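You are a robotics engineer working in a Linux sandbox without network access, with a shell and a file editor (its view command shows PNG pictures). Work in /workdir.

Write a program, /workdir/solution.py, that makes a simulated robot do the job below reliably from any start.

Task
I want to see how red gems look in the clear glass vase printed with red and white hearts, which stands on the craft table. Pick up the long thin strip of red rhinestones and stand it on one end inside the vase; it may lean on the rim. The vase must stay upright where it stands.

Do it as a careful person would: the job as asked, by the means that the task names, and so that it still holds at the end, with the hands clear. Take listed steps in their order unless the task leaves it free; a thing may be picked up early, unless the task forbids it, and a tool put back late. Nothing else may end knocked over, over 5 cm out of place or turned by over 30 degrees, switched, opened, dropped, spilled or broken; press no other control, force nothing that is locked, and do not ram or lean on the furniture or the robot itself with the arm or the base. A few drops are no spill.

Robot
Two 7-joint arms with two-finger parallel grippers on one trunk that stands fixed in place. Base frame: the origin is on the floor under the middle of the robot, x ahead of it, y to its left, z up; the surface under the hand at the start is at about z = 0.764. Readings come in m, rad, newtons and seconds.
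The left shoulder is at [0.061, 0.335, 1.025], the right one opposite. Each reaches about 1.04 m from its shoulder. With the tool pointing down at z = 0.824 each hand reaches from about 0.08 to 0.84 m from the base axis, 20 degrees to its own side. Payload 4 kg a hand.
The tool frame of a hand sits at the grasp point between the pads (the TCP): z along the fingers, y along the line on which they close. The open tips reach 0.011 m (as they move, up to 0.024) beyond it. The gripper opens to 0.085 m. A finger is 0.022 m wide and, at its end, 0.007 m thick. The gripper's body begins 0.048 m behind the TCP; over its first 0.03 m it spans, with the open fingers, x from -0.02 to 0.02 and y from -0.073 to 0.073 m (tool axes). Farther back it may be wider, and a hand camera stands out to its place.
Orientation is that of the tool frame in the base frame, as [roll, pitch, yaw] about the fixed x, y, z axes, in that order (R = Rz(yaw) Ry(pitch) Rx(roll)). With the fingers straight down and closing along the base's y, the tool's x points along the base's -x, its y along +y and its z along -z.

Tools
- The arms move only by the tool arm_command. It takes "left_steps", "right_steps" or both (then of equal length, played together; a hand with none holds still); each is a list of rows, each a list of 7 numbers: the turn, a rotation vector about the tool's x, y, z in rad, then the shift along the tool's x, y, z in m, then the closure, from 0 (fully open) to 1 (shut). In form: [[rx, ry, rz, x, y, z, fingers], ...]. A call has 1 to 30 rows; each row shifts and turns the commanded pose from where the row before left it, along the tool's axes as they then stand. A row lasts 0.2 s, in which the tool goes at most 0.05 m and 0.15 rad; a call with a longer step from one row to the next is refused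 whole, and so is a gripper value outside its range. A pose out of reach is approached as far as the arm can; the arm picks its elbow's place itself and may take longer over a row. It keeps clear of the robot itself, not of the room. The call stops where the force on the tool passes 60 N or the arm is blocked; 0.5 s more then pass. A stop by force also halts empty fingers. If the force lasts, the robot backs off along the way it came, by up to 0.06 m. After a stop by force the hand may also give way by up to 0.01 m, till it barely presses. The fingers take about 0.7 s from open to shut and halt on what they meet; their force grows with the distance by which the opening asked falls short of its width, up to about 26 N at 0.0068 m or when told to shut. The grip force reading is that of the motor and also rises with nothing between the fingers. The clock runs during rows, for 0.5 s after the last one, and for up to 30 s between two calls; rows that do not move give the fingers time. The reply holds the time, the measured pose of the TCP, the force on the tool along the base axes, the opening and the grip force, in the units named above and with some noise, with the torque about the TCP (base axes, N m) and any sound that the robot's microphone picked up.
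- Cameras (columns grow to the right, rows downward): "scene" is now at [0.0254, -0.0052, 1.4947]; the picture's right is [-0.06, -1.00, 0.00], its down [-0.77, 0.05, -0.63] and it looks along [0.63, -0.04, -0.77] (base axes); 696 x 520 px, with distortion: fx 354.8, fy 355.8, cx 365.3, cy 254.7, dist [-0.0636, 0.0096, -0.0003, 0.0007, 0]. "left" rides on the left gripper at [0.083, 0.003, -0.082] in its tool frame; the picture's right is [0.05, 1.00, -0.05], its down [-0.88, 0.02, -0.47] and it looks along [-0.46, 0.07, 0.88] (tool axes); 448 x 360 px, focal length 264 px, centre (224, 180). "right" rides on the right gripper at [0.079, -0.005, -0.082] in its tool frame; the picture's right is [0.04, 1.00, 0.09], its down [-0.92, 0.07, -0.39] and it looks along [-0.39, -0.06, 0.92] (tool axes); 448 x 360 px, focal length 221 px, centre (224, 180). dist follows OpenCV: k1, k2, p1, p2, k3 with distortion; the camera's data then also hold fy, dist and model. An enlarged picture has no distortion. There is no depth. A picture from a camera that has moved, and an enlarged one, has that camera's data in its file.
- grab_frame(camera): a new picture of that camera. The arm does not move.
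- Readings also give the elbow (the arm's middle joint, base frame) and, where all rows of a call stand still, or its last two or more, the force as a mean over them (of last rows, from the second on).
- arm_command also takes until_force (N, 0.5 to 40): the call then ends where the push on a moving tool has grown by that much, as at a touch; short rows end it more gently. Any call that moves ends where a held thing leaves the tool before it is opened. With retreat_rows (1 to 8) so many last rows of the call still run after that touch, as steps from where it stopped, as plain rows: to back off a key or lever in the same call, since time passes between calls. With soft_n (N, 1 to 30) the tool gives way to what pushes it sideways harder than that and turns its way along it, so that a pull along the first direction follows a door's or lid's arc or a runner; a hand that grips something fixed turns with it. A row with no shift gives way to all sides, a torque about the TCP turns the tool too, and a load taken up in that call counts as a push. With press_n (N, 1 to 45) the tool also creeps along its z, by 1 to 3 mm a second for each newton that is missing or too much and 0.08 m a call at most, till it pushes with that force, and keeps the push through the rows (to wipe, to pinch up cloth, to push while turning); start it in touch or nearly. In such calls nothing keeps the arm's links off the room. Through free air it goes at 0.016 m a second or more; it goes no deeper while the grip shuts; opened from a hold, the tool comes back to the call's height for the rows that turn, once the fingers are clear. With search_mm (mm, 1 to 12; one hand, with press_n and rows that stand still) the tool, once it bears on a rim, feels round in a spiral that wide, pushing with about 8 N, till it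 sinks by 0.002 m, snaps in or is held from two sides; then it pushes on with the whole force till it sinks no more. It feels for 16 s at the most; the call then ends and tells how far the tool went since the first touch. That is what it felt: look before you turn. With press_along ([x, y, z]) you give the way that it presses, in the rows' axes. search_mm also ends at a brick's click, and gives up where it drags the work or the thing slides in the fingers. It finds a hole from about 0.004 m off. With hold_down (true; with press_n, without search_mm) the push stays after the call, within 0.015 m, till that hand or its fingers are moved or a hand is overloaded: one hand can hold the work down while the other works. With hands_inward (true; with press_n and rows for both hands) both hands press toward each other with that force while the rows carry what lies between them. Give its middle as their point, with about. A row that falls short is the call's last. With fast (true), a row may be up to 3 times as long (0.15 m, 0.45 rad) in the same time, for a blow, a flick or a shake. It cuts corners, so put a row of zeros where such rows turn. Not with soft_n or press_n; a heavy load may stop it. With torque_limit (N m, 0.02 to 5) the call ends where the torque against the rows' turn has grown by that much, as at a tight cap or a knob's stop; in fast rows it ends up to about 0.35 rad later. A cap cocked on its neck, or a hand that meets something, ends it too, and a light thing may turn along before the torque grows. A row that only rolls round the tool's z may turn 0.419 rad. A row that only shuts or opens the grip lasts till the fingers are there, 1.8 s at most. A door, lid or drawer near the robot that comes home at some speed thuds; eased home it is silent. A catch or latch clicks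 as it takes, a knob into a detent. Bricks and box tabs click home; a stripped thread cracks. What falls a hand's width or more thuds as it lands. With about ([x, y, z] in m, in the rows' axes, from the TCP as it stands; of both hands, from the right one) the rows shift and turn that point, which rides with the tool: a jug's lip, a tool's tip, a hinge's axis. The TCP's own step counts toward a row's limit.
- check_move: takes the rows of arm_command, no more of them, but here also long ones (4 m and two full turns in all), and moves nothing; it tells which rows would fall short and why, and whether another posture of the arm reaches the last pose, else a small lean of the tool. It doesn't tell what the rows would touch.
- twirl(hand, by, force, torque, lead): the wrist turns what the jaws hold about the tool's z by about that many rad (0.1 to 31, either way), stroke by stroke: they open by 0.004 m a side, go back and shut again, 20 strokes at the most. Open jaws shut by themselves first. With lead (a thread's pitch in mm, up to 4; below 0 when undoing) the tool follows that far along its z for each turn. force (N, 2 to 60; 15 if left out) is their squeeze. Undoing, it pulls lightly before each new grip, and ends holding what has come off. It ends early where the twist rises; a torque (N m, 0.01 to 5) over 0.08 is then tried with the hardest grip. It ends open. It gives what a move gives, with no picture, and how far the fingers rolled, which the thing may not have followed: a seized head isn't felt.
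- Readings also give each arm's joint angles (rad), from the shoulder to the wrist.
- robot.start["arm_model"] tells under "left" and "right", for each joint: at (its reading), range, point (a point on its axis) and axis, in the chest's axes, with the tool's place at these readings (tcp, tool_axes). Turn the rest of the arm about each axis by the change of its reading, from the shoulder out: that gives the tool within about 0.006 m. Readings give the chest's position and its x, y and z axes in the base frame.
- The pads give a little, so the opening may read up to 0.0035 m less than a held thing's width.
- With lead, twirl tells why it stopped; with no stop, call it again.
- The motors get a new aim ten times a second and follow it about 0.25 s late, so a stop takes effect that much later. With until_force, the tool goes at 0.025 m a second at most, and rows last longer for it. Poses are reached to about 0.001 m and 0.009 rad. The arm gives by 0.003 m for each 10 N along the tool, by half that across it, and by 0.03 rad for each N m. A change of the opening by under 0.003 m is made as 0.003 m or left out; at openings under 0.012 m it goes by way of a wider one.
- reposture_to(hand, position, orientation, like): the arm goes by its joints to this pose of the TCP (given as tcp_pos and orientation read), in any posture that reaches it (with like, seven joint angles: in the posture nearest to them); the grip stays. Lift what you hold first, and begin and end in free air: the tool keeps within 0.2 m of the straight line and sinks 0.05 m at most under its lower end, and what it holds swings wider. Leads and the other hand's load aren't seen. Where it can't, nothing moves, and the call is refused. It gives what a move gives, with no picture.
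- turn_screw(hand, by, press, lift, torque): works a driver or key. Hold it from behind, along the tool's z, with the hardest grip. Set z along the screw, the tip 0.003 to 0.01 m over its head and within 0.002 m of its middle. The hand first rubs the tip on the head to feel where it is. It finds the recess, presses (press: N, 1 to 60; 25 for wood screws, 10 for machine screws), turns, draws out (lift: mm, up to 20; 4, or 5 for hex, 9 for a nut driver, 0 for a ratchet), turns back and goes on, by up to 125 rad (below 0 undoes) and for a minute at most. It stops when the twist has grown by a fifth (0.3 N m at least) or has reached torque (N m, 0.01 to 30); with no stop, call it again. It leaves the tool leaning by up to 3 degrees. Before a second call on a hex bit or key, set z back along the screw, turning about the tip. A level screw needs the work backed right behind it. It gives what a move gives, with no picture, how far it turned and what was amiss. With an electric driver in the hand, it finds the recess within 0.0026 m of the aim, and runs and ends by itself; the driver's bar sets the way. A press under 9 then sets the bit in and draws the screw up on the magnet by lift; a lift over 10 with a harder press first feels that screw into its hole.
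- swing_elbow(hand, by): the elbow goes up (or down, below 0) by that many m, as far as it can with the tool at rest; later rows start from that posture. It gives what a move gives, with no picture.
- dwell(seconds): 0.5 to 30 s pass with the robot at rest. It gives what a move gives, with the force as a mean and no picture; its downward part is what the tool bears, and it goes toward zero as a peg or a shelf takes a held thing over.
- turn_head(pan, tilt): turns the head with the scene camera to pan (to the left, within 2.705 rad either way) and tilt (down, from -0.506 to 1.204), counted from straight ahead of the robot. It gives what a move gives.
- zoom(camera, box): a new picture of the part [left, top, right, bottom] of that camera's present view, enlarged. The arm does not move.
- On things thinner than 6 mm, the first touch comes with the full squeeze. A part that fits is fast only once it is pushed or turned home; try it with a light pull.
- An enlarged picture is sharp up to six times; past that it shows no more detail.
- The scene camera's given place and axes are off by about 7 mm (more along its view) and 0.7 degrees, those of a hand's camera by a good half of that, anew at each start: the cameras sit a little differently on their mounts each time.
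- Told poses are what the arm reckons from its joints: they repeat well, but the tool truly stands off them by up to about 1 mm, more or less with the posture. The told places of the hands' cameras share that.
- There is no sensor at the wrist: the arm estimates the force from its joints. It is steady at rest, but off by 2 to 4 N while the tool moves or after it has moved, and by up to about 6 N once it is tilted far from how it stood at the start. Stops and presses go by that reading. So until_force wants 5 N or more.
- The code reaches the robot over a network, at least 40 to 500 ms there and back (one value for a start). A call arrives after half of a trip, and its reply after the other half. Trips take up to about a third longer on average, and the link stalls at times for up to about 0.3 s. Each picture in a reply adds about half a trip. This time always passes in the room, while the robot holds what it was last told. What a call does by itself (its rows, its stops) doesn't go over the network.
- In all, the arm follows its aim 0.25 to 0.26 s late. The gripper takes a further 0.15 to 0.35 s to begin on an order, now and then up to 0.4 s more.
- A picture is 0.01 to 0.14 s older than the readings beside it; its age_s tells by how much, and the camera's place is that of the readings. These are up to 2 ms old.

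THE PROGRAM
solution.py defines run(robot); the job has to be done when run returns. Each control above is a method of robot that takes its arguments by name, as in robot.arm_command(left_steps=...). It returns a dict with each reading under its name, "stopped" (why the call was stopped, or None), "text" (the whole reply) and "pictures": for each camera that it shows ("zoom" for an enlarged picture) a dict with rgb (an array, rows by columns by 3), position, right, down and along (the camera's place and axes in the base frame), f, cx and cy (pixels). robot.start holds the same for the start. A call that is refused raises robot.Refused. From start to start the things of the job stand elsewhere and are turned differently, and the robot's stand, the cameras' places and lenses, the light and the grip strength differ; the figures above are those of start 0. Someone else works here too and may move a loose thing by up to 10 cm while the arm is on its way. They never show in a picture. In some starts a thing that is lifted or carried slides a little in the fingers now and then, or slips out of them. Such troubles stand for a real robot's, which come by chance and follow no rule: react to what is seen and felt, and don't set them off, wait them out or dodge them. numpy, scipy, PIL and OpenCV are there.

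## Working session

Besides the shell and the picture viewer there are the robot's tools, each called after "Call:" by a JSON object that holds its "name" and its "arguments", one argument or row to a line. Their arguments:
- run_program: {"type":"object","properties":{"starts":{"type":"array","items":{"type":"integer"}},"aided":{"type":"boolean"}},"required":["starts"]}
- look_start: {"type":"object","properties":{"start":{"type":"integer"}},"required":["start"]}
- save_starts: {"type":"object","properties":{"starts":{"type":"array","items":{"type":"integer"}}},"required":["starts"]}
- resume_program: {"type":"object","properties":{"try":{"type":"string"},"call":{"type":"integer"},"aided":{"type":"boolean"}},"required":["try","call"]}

Start 0 reads:
time: 0.0
left_tcp_pos: [0.4315, 0.1583, 1.139]
left_orientation: [3.14, 0.002, 3.138]
left_contact_force: [0.0, 0.0, 0.0]
left_moment: [0.0, 0.0, 0.0]
left_grip_width: 0.0852
left_grasp_force: 0.2
left_joint angles: [0.099, 0.26, -0.463, 1.286, 0.117, 1.62, 2.602]
left_elbow: [0.166, 0.3249, 1.4318]
right_tcp_pos: [0.4151, -0.1972, 1.1245]
right_orientation: [-3.141, 0.0, -3.14]
right_contact_force: [0.0, 0.0, 0.0]
right_moment: [0.0, 0.0, 0.0]
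right_grip_width: 0.0852
right_grasp_force: 0.1
right_joint angles: [-0.4, 0.283, -1.025, 1.414, 0.243, 1.578, 2.536]
right_elbow: [0.16, -0.381, 1.43]
chest position: [-0.0, 0.0, 1.0248]
chest axes: [[1.0, 0.0004, 0.0], [-0.0004, 1.0, 0.0], [0.0, 0.0, 1.0]]
head pan, tilt: [-0.065, 0.885]
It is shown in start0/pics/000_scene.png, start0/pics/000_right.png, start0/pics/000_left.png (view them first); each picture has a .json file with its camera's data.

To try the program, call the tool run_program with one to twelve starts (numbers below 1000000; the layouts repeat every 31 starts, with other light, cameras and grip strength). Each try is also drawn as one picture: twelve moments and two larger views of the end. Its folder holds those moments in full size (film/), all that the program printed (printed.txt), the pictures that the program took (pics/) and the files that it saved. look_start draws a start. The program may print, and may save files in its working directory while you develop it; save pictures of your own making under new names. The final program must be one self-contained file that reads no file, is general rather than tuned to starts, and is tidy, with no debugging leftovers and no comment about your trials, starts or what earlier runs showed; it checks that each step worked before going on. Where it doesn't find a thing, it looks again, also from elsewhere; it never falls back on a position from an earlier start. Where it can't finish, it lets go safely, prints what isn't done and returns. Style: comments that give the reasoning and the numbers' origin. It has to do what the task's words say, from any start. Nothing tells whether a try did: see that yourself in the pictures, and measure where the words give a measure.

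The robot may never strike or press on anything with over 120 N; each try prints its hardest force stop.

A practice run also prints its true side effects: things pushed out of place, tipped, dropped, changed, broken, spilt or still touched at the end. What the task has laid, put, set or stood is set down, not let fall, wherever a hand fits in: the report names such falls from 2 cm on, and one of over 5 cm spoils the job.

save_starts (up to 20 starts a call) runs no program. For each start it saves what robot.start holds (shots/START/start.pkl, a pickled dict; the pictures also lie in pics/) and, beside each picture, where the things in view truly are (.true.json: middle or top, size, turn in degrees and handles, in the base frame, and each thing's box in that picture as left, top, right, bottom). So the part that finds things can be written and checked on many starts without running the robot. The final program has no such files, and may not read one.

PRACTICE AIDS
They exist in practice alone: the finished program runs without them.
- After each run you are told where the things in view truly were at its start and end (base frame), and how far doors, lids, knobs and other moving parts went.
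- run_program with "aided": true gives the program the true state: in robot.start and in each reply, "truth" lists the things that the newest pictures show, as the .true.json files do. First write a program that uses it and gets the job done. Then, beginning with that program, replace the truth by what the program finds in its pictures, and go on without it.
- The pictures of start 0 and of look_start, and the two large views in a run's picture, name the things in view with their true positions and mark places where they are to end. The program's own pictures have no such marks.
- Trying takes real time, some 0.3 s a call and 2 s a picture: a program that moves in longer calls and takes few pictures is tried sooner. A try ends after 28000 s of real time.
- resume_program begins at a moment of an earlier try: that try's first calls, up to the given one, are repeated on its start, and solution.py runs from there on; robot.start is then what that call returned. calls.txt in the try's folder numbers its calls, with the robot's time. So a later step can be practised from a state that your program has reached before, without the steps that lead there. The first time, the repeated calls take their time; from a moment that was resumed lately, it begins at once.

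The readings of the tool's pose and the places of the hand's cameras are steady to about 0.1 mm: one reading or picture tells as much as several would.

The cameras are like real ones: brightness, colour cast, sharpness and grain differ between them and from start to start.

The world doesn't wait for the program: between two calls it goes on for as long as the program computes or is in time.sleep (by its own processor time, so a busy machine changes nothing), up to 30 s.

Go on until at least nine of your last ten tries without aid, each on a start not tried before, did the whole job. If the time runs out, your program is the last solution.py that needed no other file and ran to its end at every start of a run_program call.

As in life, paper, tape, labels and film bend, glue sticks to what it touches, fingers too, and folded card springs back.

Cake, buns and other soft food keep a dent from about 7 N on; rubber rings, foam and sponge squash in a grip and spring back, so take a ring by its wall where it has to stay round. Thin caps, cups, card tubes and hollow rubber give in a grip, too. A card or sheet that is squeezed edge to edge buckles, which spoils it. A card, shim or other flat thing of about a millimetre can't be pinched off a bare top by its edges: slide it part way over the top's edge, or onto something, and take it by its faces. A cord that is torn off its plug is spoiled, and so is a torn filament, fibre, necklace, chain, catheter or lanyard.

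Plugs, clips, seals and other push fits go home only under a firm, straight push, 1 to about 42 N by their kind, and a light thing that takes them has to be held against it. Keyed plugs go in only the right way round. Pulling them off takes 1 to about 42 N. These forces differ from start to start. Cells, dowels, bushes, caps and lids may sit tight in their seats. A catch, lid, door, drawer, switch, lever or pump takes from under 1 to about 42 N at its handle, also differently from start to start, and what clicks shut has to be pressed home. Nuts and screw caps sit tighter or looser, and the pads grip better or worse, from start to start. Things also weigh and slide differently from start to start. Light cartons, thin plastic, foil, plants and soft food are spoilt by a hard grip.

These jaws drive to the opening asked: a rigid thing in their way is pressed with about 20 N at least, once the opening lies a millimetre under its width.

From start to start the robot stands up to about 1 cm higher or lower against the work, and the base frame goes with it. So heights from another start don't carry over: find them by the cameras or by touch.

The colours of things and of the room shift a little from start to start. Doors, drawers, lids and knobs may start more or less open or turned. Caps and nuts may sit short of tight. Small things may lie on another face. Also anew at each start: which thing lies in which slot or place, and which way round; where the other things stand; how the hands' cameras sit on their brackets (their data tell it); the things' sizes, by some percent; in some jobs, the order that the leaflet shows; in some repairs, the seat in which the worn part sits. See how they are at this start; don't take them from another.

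```bash
cd /workdir; ls -laR . | head -50; cat start0/pics/*.json; nproc; python3 -c "import cv2, scipy, numpy; print(cv2.__version__, scipy.__version__, numpy.__version__)"; pip list 2>/dev/null
```

```text
.:
total 16
drwxr-xr-x  4 agent agent 4096 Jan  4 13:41 .
drwxr-xr-x 22 root  root  4096 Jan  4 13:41 ..
drwxr-xr-x  2 agent agent 4096 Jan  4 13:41 pics
drwxr-xr-x  3 agent agent 4096 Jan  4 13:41 start0

./pics:
total 8
drwxr-xr-x 2 agent agent 4096 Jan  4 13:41 .
drwxr-xr-x 4 agent agent 4096 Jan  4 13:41 ..

./start0:
total 12
drwxr-xr-x 3 agent agent 4096 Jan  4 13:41 .
drwxr-xr-x 4 agent agent 4096 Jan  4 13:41 ..
drwxr-xr-x 2 agent agent 4096 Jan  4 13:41 pics

./start0/pics:
total 968
drwxr-xr-x 2 agent agent   4096 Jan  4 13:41 .
drwxr-xr-x 3 agent agent   4096 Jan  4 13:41 ..
-rw-r--r-- 1 agent agent    198 Jan  1  1970 000_left.json
-rw-r--r-- 1 agent agent 198631 Jan  1  1970 000_left.png
-rw-r--r-- 1 agent agent    201 Jan  1  1970 000_right.json
-rw-r--r-- 1 agent agent 201575 Jan  1  1970 000_right.png
-rw-r--r-- 1 agent agent    277 Jan  1  1970 000_scene.json
-rw-r--r-- 1 agent agent 564858 Jan  1  1970 000_scene.png
{"position": [0.3491, 0.1622, 1.2212], "right": [-0.0511, 0.9974, 0.0504], "down": [0.8827, 0.0216, 0.4695], "along": [0.4672, 0.0685, -0.8815], "f": 264.5, "cx": 224.0, "cy": 180.0, "age_s": 0.021}{"position": [0.3372, -0.2021, 1.2046], "right": [-0.0446, 0.9954, -0.0849], "down": [0.9192, 0.0741, 0.3868], "along": [0.3913, -0.0607, -0.9182], "f": 221.0, "cx": 224.0, "cy": 180.0, "age_s": 0.041}{"position": [0.0254, -0.0052, 1.4947], "right": [-0.0636, -0.998, 0.0], "down": [-0.772, 0.0492, -0.6337], "along": [0.6324, -0.0403, -0.7736], "f": 354.8, "cx": 365.3, "cy": 254.7, "fy": 355.8, "dist": [-0.0636, 0.0096, -0.0003, 0.0007, 0], "model":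 "radial", "age_s": 0.032}2
4.12.0 1.16.1 2.3.5
```

View /workdir/start0/pics/000_scene.png

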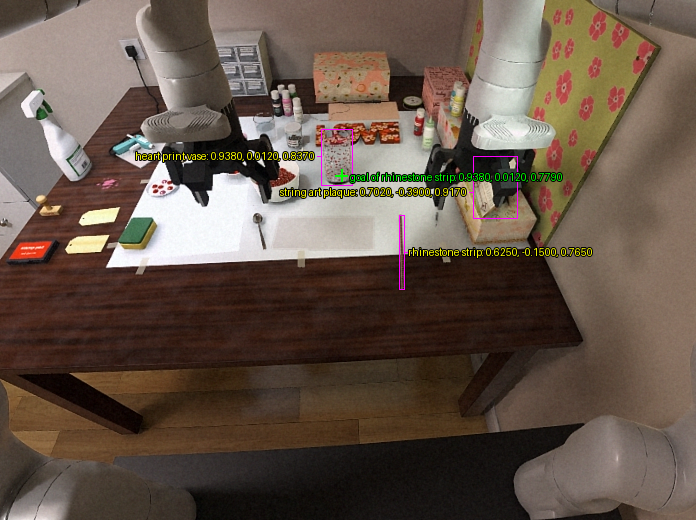

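View /workdir/start0/pics/000_right.png

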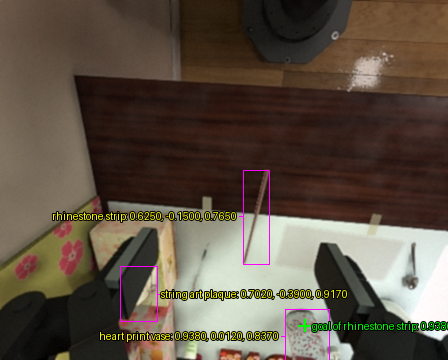

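View /workdir/start0/pics/000_left.png

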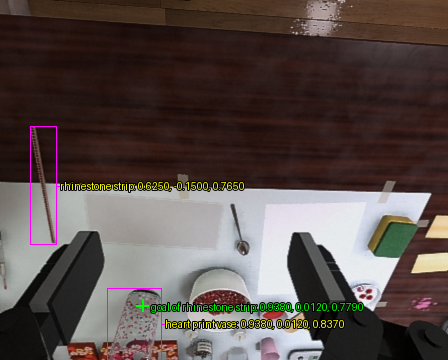

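Call:
{"name": "save_starts", "arguments": {
  "starts": [0,1,2,3,4,5,6,7,8,9,10,11,12,13,14,15]
}}

```text
shots/0: start.pkl, pics/000_scene.true.json, pics/000_right.true.json, pics/000_left.true.json
shots/1: start.pkl, pics/000_scene.true.json, pics/000_right.true.json, pics/000_left.true.json
shots/2: start.pkl, pics/000_scene.true.json, pics/000_right.true.json, pics/000_left.true.json
shots/3: start.pkl, pics/000_scene.true.json, pics/000_right.true.json, pics/000_left.true.json
shots/4: start.pkl, pics/000_scene.true.json, pics/000_right.true.json, pics/000_left.true.json
shots/5: start.pkl, pics/000_scene.true.json, pics/000_right.true.json, pics/000_left.true.json
shots/6: start.pkl, pics/000_scene.true.json, pics/000_right.true.json, pics/000_left.true.json
shots/7: start.pkl, pics/000_scene.true.json, pics/000_right.true.json, pics/000_left.true.json
shots/8: start.pkl, pics/000_scene.true.json, pics/000_right.true.json, pics/000_left.true.json
shots/9: start.pkl, pics/000_scene.true.json, pics/000_right.true.json, pics/000_left.true.json
shots/10: start.pkl, pics/000_scene.true.json, pics/000_right.true.json, pics/000_left.true.json
shots/11: start.pkl, pics/000_scene.true.json, pics/000_right.true.json, pics/000_left.true.json
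shots/12: start.pkl, pics/000_scene.true.json, pics/000_right.true.json, pics/000_left.true.json
shots/13: start.pkl, pics/000_scene.true.json, pics/000_right.true.json, pics/000_left.true.json
shots/14: start.pkl, pics/000_scene.true.json, pics/000_right.true.json, pics/000_left.true.json
shots/15: start.pkl, pics/000_scene.true.json, pics/000_right.true.json, pics/000_left.true.json
```

```bash
cd /workdir; ls shots/0 shots/0/pics; cat shots/0/pics/000_scene.true.json; echo; python3 -c "
import pickle,json
s=pickle.load(open('shots/0/start.pkl','rb'))
for k,v in s.items():
    if k=='pictures':
        for c,p in v.items(): print(c,{a:(b if a!='rgb' else b.shape) for a,b in p.items()})
    else: print(k,repr(v))
for i in range(16):
    t=json.load(open(f'shots/{i}/pics/000_scene.true.json'))
    print(i,t)
"
```

```text
shots/0:
pics
start.pkl

shots/0/pics:
000_left.json
000_left.png
000_left.true.json
000_right.json
000_right.png
000_right.true.json
000_scene.json
000_scene.png
000_scene.true.json
{"time_s": 0.0, "things": [{"name": "rhinestone strip", "centre": [0.625, -0.15, 0.765], "size": [0.26, 0.008, 0.003], "yaw": 174.0, "tilt": 0, "foot_top_z": [0.764, 0.766], "box": [399, 215, 404, 289]}, {"name": "heart print vase", "centre": [0.938, 0.012, 0.837], "size": [0.085, 0.085, 0.146], "yaw": -169.0, "tilt": 0, "foot_top_z": [0.764, 0.909], "box": [321, 129, 352, 185]}, {"name": "string art plaque", "centre": [0.702, -0.39, 0.917], "size": [0.13, 0.139, 0.015], "yaw": 174.0, "tilt": 64, "foot_top_z": [0.851, 0.982], "box": [473, 156, 517, 218]}]}
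stopped None
text 'time: 0.0\nleft_tcp_pos: [0.4315, 0.1583, 1.139]\nleft_orientation: [3.14, 0.002, 3.138]\nleft_contact_force: [0.0, 0.0, 0.0]\nleft_moment: [0.0, 0.0, 0.0]\nleft_grip_width: 0.0852\nleft_grasp_force: 0.2\nleft_joint angles: [0.099, 0.26, -0.463, 1.286, 0.117, 1.62, 2.602]\nleft_elbow: [0.166, 0.3249, 1.4318]\nright_tcp_pos: [0.4151, -0.1972, 1.1245]\nright_orientation: [-3.141, 0.0, -3.14]\nright_contact_force: [0.0, 0.0, 0.0]\nright_moment: [0.0, 0.0, 0.0]\nright_grip_width: 0.0852\nright_grasp_force: 0.1\nright_joint angles: [-0.4, 0.283, -1.025, 1.414, 0.243, 1.578, 2.536]\nright_elbow: [0.16, -0.381, 1.43]\nchest position: [-0.0, 0.0, 1.0248]\nchest axes: [[1.0, 0.0004, 0.0], [-0.0004, 1.0, 0.0], [0.0, 0.0, 1.0]]\nhead pan, tilt: [-0.065, 0.885]'
time 0.0
left_tcp_pos [0.4315, 0.1583, 1.139]
left_orientation [3.14, 0.002, 3.138]
left_contact_force [0.0, 0.0, 0.0]
left_moment [0.0, 0.0, 0.0]
left_grip_width 0.0852
left_grasp_force 0.2
left_joint angles [0.099, 0.26, -0.463, 1.286, 0.117, 1.62, 2.602]
left_elbow [0.166, 0.3249, 1.4318]
right_tcp_pos [0.4151, -0.1972, 1.1245]
right_orientation [-3.141, 0.0, -3.14]
right_contact_force [0.0, 0.0, 0.0]
right_moment [0.0, 0.0, 0.0]
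right_grip_width 0.0852
right_grasp_force 0.1
right_joint angles [-0.4, 0.283, -1.025, 1.414, 0.243, 1.578, 2.536]
right_elbow [0.16, -0.381, 1.43]
chest position [-0.0, 0.0, 1.0248]
chest axes [[1.0, 0.0004, 0.0], [-0.0004, 1.0, 0.0], [0.0, 0.0, 1.0]]
head pan, tilt [-0.065, 0.885]
scene {'position': array([ 0.0254, -0.0052,  1.4947]), 'right': array([-0.0636, -0.998 ,  0.    ]), 'down': array([-0.772 ,  0.0492, -0.6337]), 'along': array([ 0.6324, -0.0403, -0.7736]), 'f': 354.8, 'cx': 365.3, 'cy': 254.7, 'fy': 355.8, 'dist': array([-0.0636,  0.0096, -0.0003,  0.0007,  0.    ]), 'model': 'radial', 'age_s': 0.032, 'rgb': (520, 696, 3)}
right {'position': array([ 0.3372, -0.2021,  1.2046]), 'right': array([-0.0446,  0.9954, -0.0849]), 'down': array([0.9192, 0.0741, 0.3868]), 'along': array([ 0.3913, -0.0607, -0.9182]), 'f': 221.0, 'cx': 224.0, 'cy': 180.0, 'age_s': 0.041, 'rgb': (360, 448, 3)}
left {'position': array([0.3491, 0.1622, 1.2212]), 'right': array([-0.0511,  0.9974,  0.0504]), 'down': array([0.8827, 0.0216, 0.4695]), 'along': array([ 0.4672,  0.0685, -0.8815]), 'f': 264.5, 'cx': 224.0, 'cy': 180.0, 'age_s': 0.021, 'rgb': (360, 448, 3)}
arm_model {'left': {'at': [0.10036, 0.26058, -0.46181, 1.28683, 0.11729, 1.62001, 2.60176], 'range': [[-3.05433, 3.05433], [-2.19911, 2.19911], [-3.05433, 3.05433], [0.03491, 2.53073], [-3.05433, 3.05433], [-2.04204, 2.04204], [-3.05433, 3.05433]], 'point': [[0.06, 0.33, -0.1284], [0.0605, 0.3353, 0.0], [0.1151, 0.3363, 0.2033], [0.1658, 0.3254, 0.4073], [0.3407, 0.2125, 0.4183], [0.4312, 0.1577, 0.4235], [0.4313, 0.1578, 0.256]], 'axis': [[0.0, 0.0, -1.0], [0.1001, 0.995, 0.0], [0.2564, -0.0258, 0.9662], [0.5181, 0.8476, -0.1149], [0.8552, -0.516, 0.0492], [0.5166, 0.8563, 0.002], [0.001, 0.0017, -1.0]], 'slides': [False, False,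 False, False, False, False, False], 'tcp': [0.4314, 0.1581, 0.114], 'tool_axes': [[-1.0, 0.0031, -0.001], [0.0031, 1.0, 0.0018], [0.001, 0.0017, -1.0]]}, 'right': {'at': [-0.39916, 0.28344, -1.02486, 1.41354, 0.2419, 1.5776, 2.53649], 'range': [[-3.05433, 3.05433], [-2.19911, 2.19911], [-3.05433, 3.05433], [0.03491, 2.53073], [-3.05433, 3.05433], [-2.04204, 2.04204], [-3.05433, 3.05433]], 'point': [[0.06, -0.33, -0.1284], [0.0579, -0.335, 0.0], [0.1096, -0.3637, 0.202], [0.1603, -0.3815, 0.4055], [0.3281, -0.2577, 0.4084], [0.4151, -0.1972, 0.4092], [0.4151, -0.1972, 0.2417]], 'axis': [[0.0, 0.0, 1.0], [0.3886, 0.9214, 0.0], [-0.2577, 0.1087, -0.9601], [-0.5543, 0.7972, 0.239], [-0.822, -0.5695, -0.0069], [-0.5695, 0.822, -0.0006], [-0.0005, 0.0004, 1.0]], 'slides': [False, False, False, False, False, False, False], 'tcp': [0.4151, -0.1972, 0.0997], 'tool_axes': [[-1.0, -0.0008, -0.0005], [-0.0008, 1.0, -0.0004], [0.0005, -0.0004, -1.0]]}}
0 {'time_s': 0.0, 'things': [{'name': 'rhinestone strip', 'centre': [0.625, -0.15, 0.765], 'size': [0.26, 0.008, 0.003], 'yaw': 174.0, 'tilt': 0, 'foot_top_z': [0.764, 0.766], 'box': [399, 215, 404, 289]}, {'name': 'heart print vase', 'centre': [0.938, 0.012, 0.837], 'size': [0.085, 0.085, 0.146], 'yaw': -169.0, 'tilt': 0, 'foot_top_z': [0.764, 0.909], 'box': [321, 129, 352, 185]}, {'name': 'string art plaque', 'centre': [0.702, -0.39, 0.917], 'size': [0.13, 0.139, 0.015], 'yaw': 174.0, 'tilt': 64, 'foot_top_z': [0.851, 0.982], 'box': [473, 156, 517, 218]}]}
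1 {'time_s': 0.0, 'things': [{'name': 'rhinestone strip', 'centre': [0.66, -0.097, 0.77], 'size': [0.26, 0.008, 0.003], 'yaw': 179.0, 'tilt': 0, 'foot_top_z': [0.769, 0.772], 'box': [322, 192, 339, 253]}, {'name': 'heart print vase', 'centre': [0.844, -0.055, 0.842], 'size': [0.085, 0.085, 0.146], 'yaw': -84.0, 'tilt': 0, 'foot_top_z': [0.769, 0.915], 'box': [287, 140, 320, 192]}, {'name': 'white paper strip', 'centre': [0.698, 0.124, 0.769], 'corners': [[0.765, 0.26, 0.769], [0.64, 0.264, 0.769], [0.631, -0.011, 0.769], [0.756, -0.015, 0.769]], 'top_z': 0.769, 'own_corners': [[0.64, 0.264, 0.769], [0.631, -0.011, 0.769], [0.756, -0.015, 0.769], [0.765, 0.26, 0.769]], 'lies_open': 1.0, 'box': [214, 204, 304, 248]}]}
2 {'time_s': 0.0, 'things': [{'name': 'rhinestone strip', 'centre': [0.785, -0.186, 0.758], 'size': [0.26, 0.008, 0.003], 'yaw': -3.0, 'tilt': 0, 'foot_top_z': [0.756, 0.759], 'box': [284, 250, 302, 300]}, {'name': 'heart print vase', 'centre': [0.911, 0.073, 0.829], 'size': [0.085, 0.085, 0.146], 'yaw': -83.0, 'tilt': 0, 'foot_top_z': [0.756, 0.902], 'box': [190, 229, 226, 276]}, {'name': 'string art plaque', 'centre': [0.698, -0.379, 0.914], 'size': [0.14, 0.15, 0.016], 'yaw': 164.0, 'tilt': 64, 'foot_top_z': [0.844, 0.985], 'box': [340, 225, 372, 271]}, {'name': 'white paper strip', 'centre': [0.671, 0.062, 0.757], 'corners': [[0.739, 0.197, 0.757], [0.614, 0.202, 0.757], [0.603, -0.073, 0.757], [0.728, -0.078, 0.757]], 'top_z': 0.757, 'own_corners': [[0.614, 0.202, 0.757], [0.603, -0.073, 0.757], [0.728, -0.078, 0.757], [0.739, 0.197, 0.757]], 'lies_open': 1.0, 'box': [177, 292, 273, 349]}]}
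3 {'time_s': 0.0, 'things': [{'name': 'rhinestone strip', 'centre': [0.673, -0.228, 0.756], 'size': [0.26, 0.008, 0.003], 'yaw': -1.0, 'tilt': 0, 'foot_top_z': [0.754, 0.757], 'box': [410, 295, 425, 358]}, {'name': 'heart print vase', 'centre': [0.86, -0.096, 0.827], 'size': [0.085, 0.085, 0.146], 'yaw': -102.0, 'tilt': 0, 'foot_top_z': [0.754, 0.9], 'box': [362, 246, 388, 292]}, {'name': 'white paper strip', 'centre': [0.733, -0.03, 0.755], 'corners': [[0.819, 0.095, 0.755], [0.696, 0.117, 0.755], [0.648, -0.154, 0.755], [0.771, -0.176, 0.755]], 'top_z': 0.755, 'own_corners': [[0.696, 0.117, 0.755], [0.648, -0.154, 0.755], [0.771, -0.176, 0.755], [0.819, 0.095, 0.755]], 'lies_open': 1.0, 'box': [313, 292, 398, 330]}]}
4 {'time_s': 0.0, 'things': [{'name': 'rhinestone strip', 'centre': [0.651, -0.095, 0.762], 'size': [0.26, 0.008, 0.003], 'yaw': 29.0, 'tilt': 0, 'foot_top_z': [0.761, 0.763], 'box': [302, 223, 363, 282]}, {'name': 'heart print vase', 'centre': [0.894, 0.127, 0.833], 'size': [0.085, 0.085, 0.146], 'yaw': 174.0, 'tilt': 0, 'foot_top_z': [0.761, 0.906], 'box': [223, 152, 262, 209]}, {'name': 'string art plaque', 'centre': [0.779, -0.279, 0.918], 'size': [0.138, 0.148, 0.016], 'yaw': 180.0, 'tilt': 64, 'foot_top_z': [0.848, 0.988], 'box': [379, 170, 412, 207]}]}
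5 {'time_s': 0.0, 'things': [{'name': 'rhinestone strip', 'centre': [0.619, -0.143, 0.754], 'size': [0.26, 0.008, 0.003], 'yaw': 12.0, 'tilt': 0, 'foot_top_z': [0.753, 0.756], 'box': [397, 287, 430, 365]}, {'name': 'heart print vase', 'centre': [0.96, -0.072, 0.826], 'size': [0.085, 0.085, 0.146], 'yaw': -37.0, 'tilt': 0, 'foot_top_z': [0.753, 0.899], 'box': [367, 196, 397, 248]}, {'name': 'string art plaque', 'centre': [0.663, -0.403, 0.907], 'size': [0.132, 0.141, 0.015], 'yaw': 172.0, 'tilt': 64, 'foot_top_z': [0.84, 0.974], 'box': [496, 251, 538, 306]}, {'name': 'easel strut', 'centre': [0.658, -0.439, 0.884], 'moves': 'turns', 'axis': [0.99, -0.14, 0.0], 'pivot': [0.66, -0.424, 0.928], 'now': 45.2, 'shut_open': [0.0, 45.0]}, {'name': 'butterfly box flap', 'centre': [0.689, -0.359, 0.809], 'handles': [[0.689, -0.358, 0.774]], 'moves': 'turns', 'axis': [1.0, -0.02, 0.0], 'pivot': [0.689, -0.359, 0.837], 'now': -0.0, 'shut_open': [0.0, 95.0], 'box': [480, 260, 503, 320]}, {'name': 'butterfly box lid', 'centre': [0.688, -0.433, 0.839], 'handles': [[0.689, -0.358, 0.838]], 'moves': 'turns', 'axis': [1.0, -0.02, 0.0], 'pivot': [0.686, -0.507, 0.837], 'now': -0.0, 'shut_open': [0.0, 115.0], 'box': [487, 267, 561, 314]}]}
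6 {'time_s': 0.0, 'things': [{'name': 'rhinestone strip', 'centre': [0.637, -0.165, 0.759], 'size': [0.26, 0.008, 0.003], 'yaw': -2.0, 'tilt': 0, 'foot_top_z': [0.758, 0.76], 'box': [341, 236, 363, 315]}, {'name': 'heart print vase', 'centre': [0.978, -0.098, 0.831], 'size': [0.085, 0.085, 0.146], 'yaw': -158.0, 'tilt': 0, 'foot_top_z': [0.758, 0.903], 'box': [288, 144, 321, 201]}]}
7 {'time_s': 0.0, 'things': [{'name': 'rhinestone strip', 'centre': [0.639, -0.202, 0.765], 'size': [0.26, 0.008, 0.003], 'yaw': -13.0, 'tilt': 0, 'foot_top_z': [0.764, 0.766], 'box': [331, 278, 340, 348]}, {'name': 'heart print vase', 'centre': [0.956, -0.093, 0.837], 'size': [0.085, 0.085, 0.146], 'yaw': 89.0, 'tilt': 0, 'foot_top_z': [0.764, 0.909], 'box': [260, 209, 291, 259]}, {'name': 'white paper strip', 'centre': [0.705, 0.028, 0.764], 'corners': [[0.79, 0.153, 0.764], [0.667, 0.174, 0.764], [0.62, -0.097, 0.764], [0.743, -0.118, 0.764]], 'top_z': 0.764, 'own_corners': [[0.667, 0.174, 0.764], [0.62, -0.097, 0.764], [0.743, -0.118, 0.764], [0.79, 0.153, 0.764]], 'lies_open': 1.0, 'box': [201, 291, 301, 335]}, {'name': 'string art plaque', 'centre': [0.705, -0.419, 0.925], 'size': [0.146, 0.156, 0.017], 'yaw': 167.0, 'tilt': 64, 'foot_top_z': [0.851, 0.998], 'box': [381, 213, 416, 275]}]}
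8 {'time_s': 0.0, 'things': [{'name': 'rhinestone strip', 'centre': [0.586, -0.18, 0.753], 'size': [0.26, 0.008, 0.003], 'yaw': 168.0, 'tilt': 0, 'foot_top_z': [0.752, 0.755], 'box': [382, 324, 388, 417]}, {'name': 'heart print vase', 'centre': [0.903, -0.24, 0.825], 'size': [0.085, 0.085, 0.146], 'yaw': 153.0, 'tilt': 0, 'foot_top_z': [0.752, 0.898], 'box': [367, 224, 401, 283]}, {'name': 'string art plaque', 'centre': [0.644, -0.448, 0.907], 'size': [0.133, 0.143, 0.015], 'yaw': 167.0, 'tilt': 64, 'foot_top_z': [0.839, 0.974], 'box': [474, 249, 531, 330]}, {'name': 'easel strut', 'centre': [0.635, -0.484, 0.884], 'moves': 'turns', 'axis': [0.97, -0.23, 0.0], 'pivot': [0.639, -0.469, 0.928], 'now': 45.2, 'shut_open': [0.0, 45.0]}, {'name': 'butterfly box lid', 'centre': [0.665, -0.48, 0.838], 'handles': [[0.673, -0.406, 0.837]], 'moves': 'turns', 'axis': [0.99, -0.11, 0.0], 'pivot': [0.658, -0.554, 0.836], 'now': -0.0, 'shut_open': [0.0, 115.0], 'box': [461, 274, 547, 336]}, {'name': 'butterfly box flap', 'centre': [0.673, -0.406, 0.808], 'handles': [[0.673, -0.406, 0.773]], 'moves': 'turns', 'axis': [0.99, -0.11, 0.0], 'pivot': [0.673, -0.407, 0.836], 'now': -0.0, 'shut_open': [0.0, 95.0], 'box': [458, 275, 485, 345]}, {'name': 'butterfly box', 'centre': [0.666, -0.479, 0.794], 'size': [0.209, 0.153, 0.084], 'yaw': 174.0, 'tilt': 0, 'foot_top_z': [0.752, 0.836], 'box': [453, 287, 547, 361]}, {'name': 'paint brush', 'centre': [0.682, -0.341, 0.756], 'size': [0.197, 0.008, 0.008], 'yaw': 6.0, 'tilt': 1, 'foot_top_z': [0.751, 0.762], 'box': [424, 299, 456, 358]}, {'name': 'bead case lid', 'centre': [0.809, -0.557, 0.914], 'moves': 'turns', 'axis': [-0.99, 0.11, 0.0], 'pivot': [0.812, -0.533, 0.933], 'now': -0.0, 'shut_open': [0.0, 130.0], 'box': [503, 231, 519, 250]}, {'name':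 'round bead case', 'centre': [0.812, -0.533, 0.894], 'size': [0.082, 0.024, 0.077], 'yaw': -96.0, 'tilt': 0, 'foot_top_z': [0.855, 0.933], 'box': [485, 231, 517, 260]}]}
9 {'time_s': 0.0, 'things': [{'name': 'rhinestone strip', 'centre': [0.83, -0.114, 0.759], 'size': [0.26, 0.008, 0.003], 'yaw': 174.0, 'tilt': 0, 'foot_top_z': [0.758, 0.761], 'box': [359, 242, 362, 292]}, {'name': 'heart print vase', 'centre': [0.913, 0.035, 0.831], 'size': [0.085, 0.085, 0.146], 'yaw': -58.0, 'tilt': 0, 'foot_top_z': [0.758, 0.904], 'box': [303, 214, 330, 260]}, {'name': 'string art plaque', 'centre': [0.739, -0.365, 0.911], 'size': [0.13, 0.139, 0.015], 'yaw': 173.0, 'tilt': 64, 'foot_top_z': [0.845, 0.977], 'box': [431, 242, 451, 274]}]}
10 {'time_s': 0.0, 'things': [{'name': 'rhinestone strip', 'centre': [0.606, -0.186, 0.758], 'size': [0.26, 0.008, 0.003], 'yaw': 164.0, 'tilt': 0, 'foot_top_z': [0.756, 0.759], 'box': [430, 292, 449, 370]}, {'name': 'heart print vase', 'centre': [0.819, -0.117, 0.829], 'size': [0.085, 0.085, 0.146], 'yaw': 96.0, 'tilt': 0, 'foot_top_z': [0.756, 0.902], 'box': [396, 222, 430, 279]}, {'name': 'string art plaque', 'centre': [0.657, -0.45, 0.917], 'size': [0.145, 0.155, 0.017], 'yaw': 168.0, 'tilt': 64, 'foot_top_z': [0.844, 0.99], 'box': [532, 245, 592, 312]}]}
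11 {'time_s': 0.0, 'things': [{'name': 'rhinestone strip', 'centre': [0.587, -0.127, 0.753], 'size': [0.26, 0.008, 0.003], 'yaw': -41.0, 'tilt': 0, 'foot_top_z': [0.751, 0.754], 'box': [349, 241, 402, 297]}, {'name': 'heart print vase', 'centre': [0.86, -0.109, 0.824], 'size': [0.085, 0.085, 0.146], 'yaw': 79.0, 'tilt': 0, 'foot_top_z': [0.751, 0.897], 'box': [352, 161, 381, 212]}, {'name': 'white paper strip', 'centre': [0.603, 0.121, 0.752], 'corners': [[0.662, 0.26, 0.752], [0.537, 0.257, 0.752], [0.545, -0.018, 0.752], [0.67, -0.015, 0.752]], 'top_z': 0.752, 'own_corners': [[0.537, 0.257, 0.752], [0.545, -0.018, 0.752], [0.67, -0.015, 0.752], [0.662, 0.26, 0.752]], 'lies_open': 1.0, 'box': [244, 246, 341, 284]}, {'name': 'string art plaque', 'centre': [0.691, -0.319, 0.906], 'size': [0.132, 0.142, 0.015], 'yaw': 179.0, 'tilt': 64, 'foot_top_z': [0.839, 0.972], 'box': [425, 175, 469, 236]}, {'name': 'easel strut', 'centre': [0.69, -0.355, 0.883], 'moves': 'turns', 'axis': [1.0, -0.03, 0.0], 'pivot': [0.69, -0.34, 0.927], 'now': 45.2, 'shut_open': [0.0, 45.0]}]}
12 {'time_s': 0.0, 'things': [{'name': 'rhinestone strip', 'centre': [0.601, -0.093, 0.751], 'size': [0.26, 0.008, 0.003], 'yaw': 165.0, 'tilt': 0, 'foot_top_z': [0.75, 0.753], 'box': [342, 238, 356, 322]}, {'name': 'heart print vase', 'centre': [0.95, 0.11, 0.823], 'size': [0.085, 0.085, 0.146], 'yaw': -28.0, 'tilt': 0, 'foot_top_z': [0.75, 0.896], 'box': [240, 145, 279, 204]}, {'name': 'white paper strip', 'centre': [0.652, 0.134, 0.75], 'corners': [[0.714, 0.271, 0.75], [0.589, 0.271, 0.75], [0.59, -0.004, 0.75], [0.715, -0.004, 0.75]], 'top_z': 0.75, 'own_corners': [[0.589, 0.271, 0.75], [0.59, -0.004, 0.75], [0.715, -0.004, 0.75], [0.714, 0.271, 0.75]], 'lies_open': 1.0, 'box': [199, 247, 315, 302]}]}
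13 {'time_s': 0.0, 'things': [{'name': 'rhinestone strip', 'centre': [0.637, -0.201, 0.77], 'size': [0.26, 0.008, 0.003], 'yaw': 0.0, 'tilt': 0, 'foot_top_z': [0.769, 0.771], 'box': [420, 293, 439, 373]}, {'name': 'heart print vase', 'centre': [0.897, -0.015, 0.841], 'size': [0.085, 0.085, 0.146], 'yaw': -144.0, 'tilt': 0, 'foot_top_z': [0.769, 0.914], 'box': [339, 217, 369, 273]}, {'name': 'white paper strip', 'centre': [0.683, 0.099, 0.769], 'corners': [[0.746, 0.236, 0.769], [0.621, 0.237, 0.769], [0.62, -0.038, 0.769], [0.745, -0.039, 0.769]], 'top_z': 0.769, 'own_corners': [[0.621, 0.237, 0.769], [0.62, -0.038, 0.769], [0.745, -0.039, 0.769], [0.746, 0.236, 0.769]], 'lies_open': 1.0, 'box': [256, 300, 366, 338]}]}
14 {'time_s': 0.0, 'things': [{'name': 'rhinestone strip', 'centre': [0.623, -0.124, 0.76], 'size': [0.26, 0.008, 0.003], 'yaw': -136.0, 'tilt': 0, 'foot_top_z': [0.758, 0.761], 'box': [385, 262, 457, 326]}, {'name': 'heart print vase', 'centre': [0.901, -0.084, 0.831], 'size': [0.085, 0.085, 0.146], 'yaw': -8.0, 'tilt': 0, 'foot_top_z': [0.758, 0.904], 'box': [391, 176, 426, 231]}, {'name': 'string art plaque', 'centre': [0.729, -0.284, 0.912], 'size': [0.131, 0.14, 0.015], 'yaw': 173.0, 'tilt': 64, 'foot_top_z': [0.846, 0.978], 'box': [470, 205, 516, 262]}, {'name': 'easel strut', 'centre': [0.724, -0.32, 0.89], 'moves': 'turns', 'axis': [0.99, -0.13, 0.0], 'pivot': [0.726, -0.305, 0.933], 'now': 45.2, 'shut_open': [0.0, 45.0]}]}
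15 {'time_s': 0.0, 'things': [{'name': 'rhinestone strip', 'centre': [0.632, -0.251, 0.755], 'size': [0.26, 0.008, 0.003], 'yaw': -152.0, 'tilt': 0, 'foot_top_z': [0.754, 0.756], 'box': [382, 328, 461, 401]}, {'name': 'heart print vase', 'centre': [0.976, -0.071, 0.826], 'size': [0.085, 0.085, 0.146], 'yaw': 84.0, 'tilt': 0, 'foot_top_z': [0.754, 0.899], 'box': [312, 226, 344, 285]}, {'name': 'string art plaque', 'centre': [0.68, -0.438, 0.913], 'size': [0.142, 0.152, 0.016], 'yaw': 170.0, 'tilt': 64, 'foot_top_z': [0.841, 0.984], 'box': [473, 265, 526, 335]}]}
```

```bash
cd /workdir; cat > mont.py <<'E'
import sys,cv2,numpy as np
def mont(ims,cols,out):
    h=max(i.shape[0] for i in ims); w=max(i.shape[1] for i in ims)
    rows=(len(ims)+cols-1)//cols
    M=np.zeros((rows*h,cols*w,3),np.uint8)
    for k,i in enumerate(ims):
        M[k//cols*h:k//cols*h+i.shape[0],k%cols*w:k%cols*w+i.shape[1]]=i
    cv2.imwrite(out,M)
if __name__=='__main__':
    ims=[]
    for f in sys.argv[3:]:
        i=cv2.imread(f); cv2.putText(i,f[-40:],(4,14),0,0.45,(0,255,255),1); ims.append(i)
    mont(ims,int(sys.argv[2]),sys.argv[1])
E
python3 mont.py pics/m0.png 3 shots/{1,2,3,4,5,6}/pics/000_scene.png;python3 mont.py pics/m1.png 3 shots/{7,8,9,10,11,14}/pics/000_scene.png; python3 mont.py pics/m2.png 4 shots/{0,1,2,3,4,5,6,7,8,9,10,11}/pics/000_right.png
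python3 -c "
import pickle,json
for i in range(16):
    s=pickle.load(open(f'shots/{i}/start.pkl','rb'))
    print(i,s['left_tcp_pos'],s['right_tcp_pos'],s['right_orientation'],s['head pan, tilt'],s['chest position'],[(c,p['f'],p['rgb'].shape[:2]) for c,p in s['pictures'].items()], s['right_joint angles'])
"
```

```text
0 [0.4315, 0.1583, 1.139] [0.4151, -0.1972, 1.1245] [-3.141, 0.0, -3.14] [-0.065, 0.885] [-0.0, 0.0, 1.0248] [('scene', 354.8, (520, 696)), ('right', 221.0, (360, 448)), ('left', 264.5, (360, 448))] [-0.4, 0.283, -1.025, 1.414, 0.243, 1.578, 2.536]
1 [0.4495, 0.1, 1.1059] [0.3387, -0.1637, 1.1773] [-3.142, 0.001, 3.141] [-0.255, 0.946] [-0.0001, 0.0001, 1.0248] [('scene', 305.3, (520, 696)), ('right', 252.2, (360, 448)), ('left', 254.4, (360, 448))] [0.33, 0.037, -0.213, 1.403, 0.007, 1.702, 2.599]
2 [0.4402, 0.135, 1.1228] [0.4208, -0.1848, 1.1604] [-3.141, -0.001, 3.141] [-0.38, 0.702] [0.0, -0.0, 1.0247] [('scene', 297.6, (520, 696)), ('right', 239.6, (360, 448)), ('left', 252.0, (360, 448))] [0.005, 0.216, -0.499, 1.274, 0.105, 1.677, 2.658]
3 [0.5402, 0.0579, 1.1301] [0.3882, -0.2467, 1.1213] [-3.142, 0.0, 3.141] [0.023, 0.695] [0.0001, -0.0001, 1.0248] [('scene', 295.5, (520, 696)), ('right', 235.1, (360, 448)), ('left', 270.1, (360, 448))] [2.18, -0.468, 1.367, 1.587, 0.459, 1.649, 2.342]
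4 [0.4043, 0.2183, 1.1385] [0.4379, -0.141, 1.0968] [-3.141, 0.0, -3.141] [-0.136, 0.902] [0.0, -0.0001, 1.0249] [('scene', 367.6, (520, 696)), ('right', 275.8, (360, 448)), ('left', 262.2, (360, 448))] [0.04, 0.318, -0.602, 1.372, 0.178, 1.506, 2.512]
5 [0.3679, 0.0826, 1.165] [0.4111, -0.2061, 1.1111] [-3.141, 0.0, 3.141] [0.012, 0.698] [0.0002, -0.0002, 1.0247] [('scene', 353.0, (520, 696)), ('right', 219.8, (360, 448)), ('left', 226.6, (360, 448))] [-0.445, 0.265, -1.026, 1.475, 0.225, 1.529, 2.566]
6 [0.4418, 0.1277, 1.1255] [0.3352, -0.1705, 1.2133] [-3.142, 0.0, 3.141] [-0.199, 0.801] [-0.0002, -0.0, 1.025] [('scene', 382.3, (520, 696)), ('right', 237.1, (360, 448)), ('left', 222.8, (360, 448))] [0.536, 0.031, 0.016, 1.29, 0.0, 1.82, 2.621]
7 [0.441, 0.1301, 1.1] [0.3984, -0.2296, 1.1791] [3.14, 0.0, 3.141] [-0.314, 0.756] [-0.0001, -0.0, 1.0247] [('scene', 331.3, (520, 696)), ('right', 271.9, (360, 448)), ('left', 228.9, (360, 448))] [2.304, -0.368, 1.531, 1.356, 0.377, 1.784, 2.449]
8 [0.3723, 0.0556, 1.1883] [0.4422, -0.4216, 1.0881] [-3.141, -0.002, 3.14] [-0.124, 0.67] [-0.0001, -0.0001, 1.0247] [('scene', 409.7, (520, 696)), ('right', 270.2, (360, 448)), ('left', 248.8, (360, 448))] [0.443, 0.241, 0.885, 1.525, -0.185, 1.466, -2.695]
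9 [0.361, 0.1051, 1.1524] [0.4054, -0.2164, 1.1234] [3.141, 0.0, -3.141] [-0.091, 0.724] [0.0001, 0.0, 1.0248] [('scene', 303.2, (520, 696)), ('right', 229.6, (360, 448)), ('left', 227.7, (360, 448))] [-0.59, 0.3, -1.227, 1.457, 0.283, 1.58, 2.522]
10 [0.3648, 0.0914, 1.1814] [0.3822, -0.255, 1.1864] [3.14, 0.0, 3.14] [0.04, 0.74] [0.0002, -0.0001, 1.025] [('scene', 353.6, (520, 696)), ('right', 268.6, (360, 448)), ('left', 266.7, (360, 448))] [2.238, -0.527, 1.232, 1.388, 0.524, 1.895, 2.271]
11 [0.4452, 0.1149, 1.0878] [0.3849, -0.2511, 1.1485] [-3.142, 0.0, 3.142] [-0.037, 0.899] [0.0001, 0.0, 1.0247] [('scene', 319.7, (520, 696)), ('right', 254.3, (360, 448)), ('left', 235.7, (360, 448))] [-0.862, 0.248, -1.398, 1.454, 0.244, 1.642, 2.628]
12 [0.4243, 0.1785, 1.1189] [0.3512, -0.1348, 1.1755] [3.14, 0.0, 3.138] [-0.175, 0.838] [0.0, 0.0, 1.0249] [('scene', 387.9, (520, 696)), ('right', 222.5, (360, 448)), ('left', 264.7, (360, 448))] [0.586, 0.093, 0.002, 1.347, -0.002, 1.702, 2.553]
13 [0.4519, 0.0846, 1.1055] [0.3048, -0.2202, 1.2322] [3.141, 0.0, 3.138] [-0.024, 0.728] [0.0001, -0.0002, 1.0248] [('scene', 374.0, (520, 696)), ('right', 278.0, (360, 448)), ('left', 248.0, (360, 448))] [1.682, -0.208, 0.96, 1.353, 0.18, 1.904, 2.466]
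14 [0.3513, 0.1335, 1.1603] [0.4126, -0.2023, 1.1392] [-3.14, 0.004, 3.141] [0.113, 0.857] [0.0, 0.0001, 1.0247] [('scene', 345.5, (520, 696)), ('right', 229.3, (360, 448)), ('left', 236.7, (360, 448))] [-0.459, 0.293, -1.114, 1.379, 0.267, 1.625, 2.522]
15 [0.3726, 0.0515, 1.1894] [0.3924, -0.2401, 1.1721] [3.14, 0.002, -3.141] [-0.11, 0.675] [0.0, 0.0, 1.0248] [('scene', 412.9, (520, 696)), ('right', 247.1, (360, 448)), ('left', 270.0, (360, 448))] [2.257, -0.45, 1.381, 1.405, 0.454, 1.801, 2.356]
```

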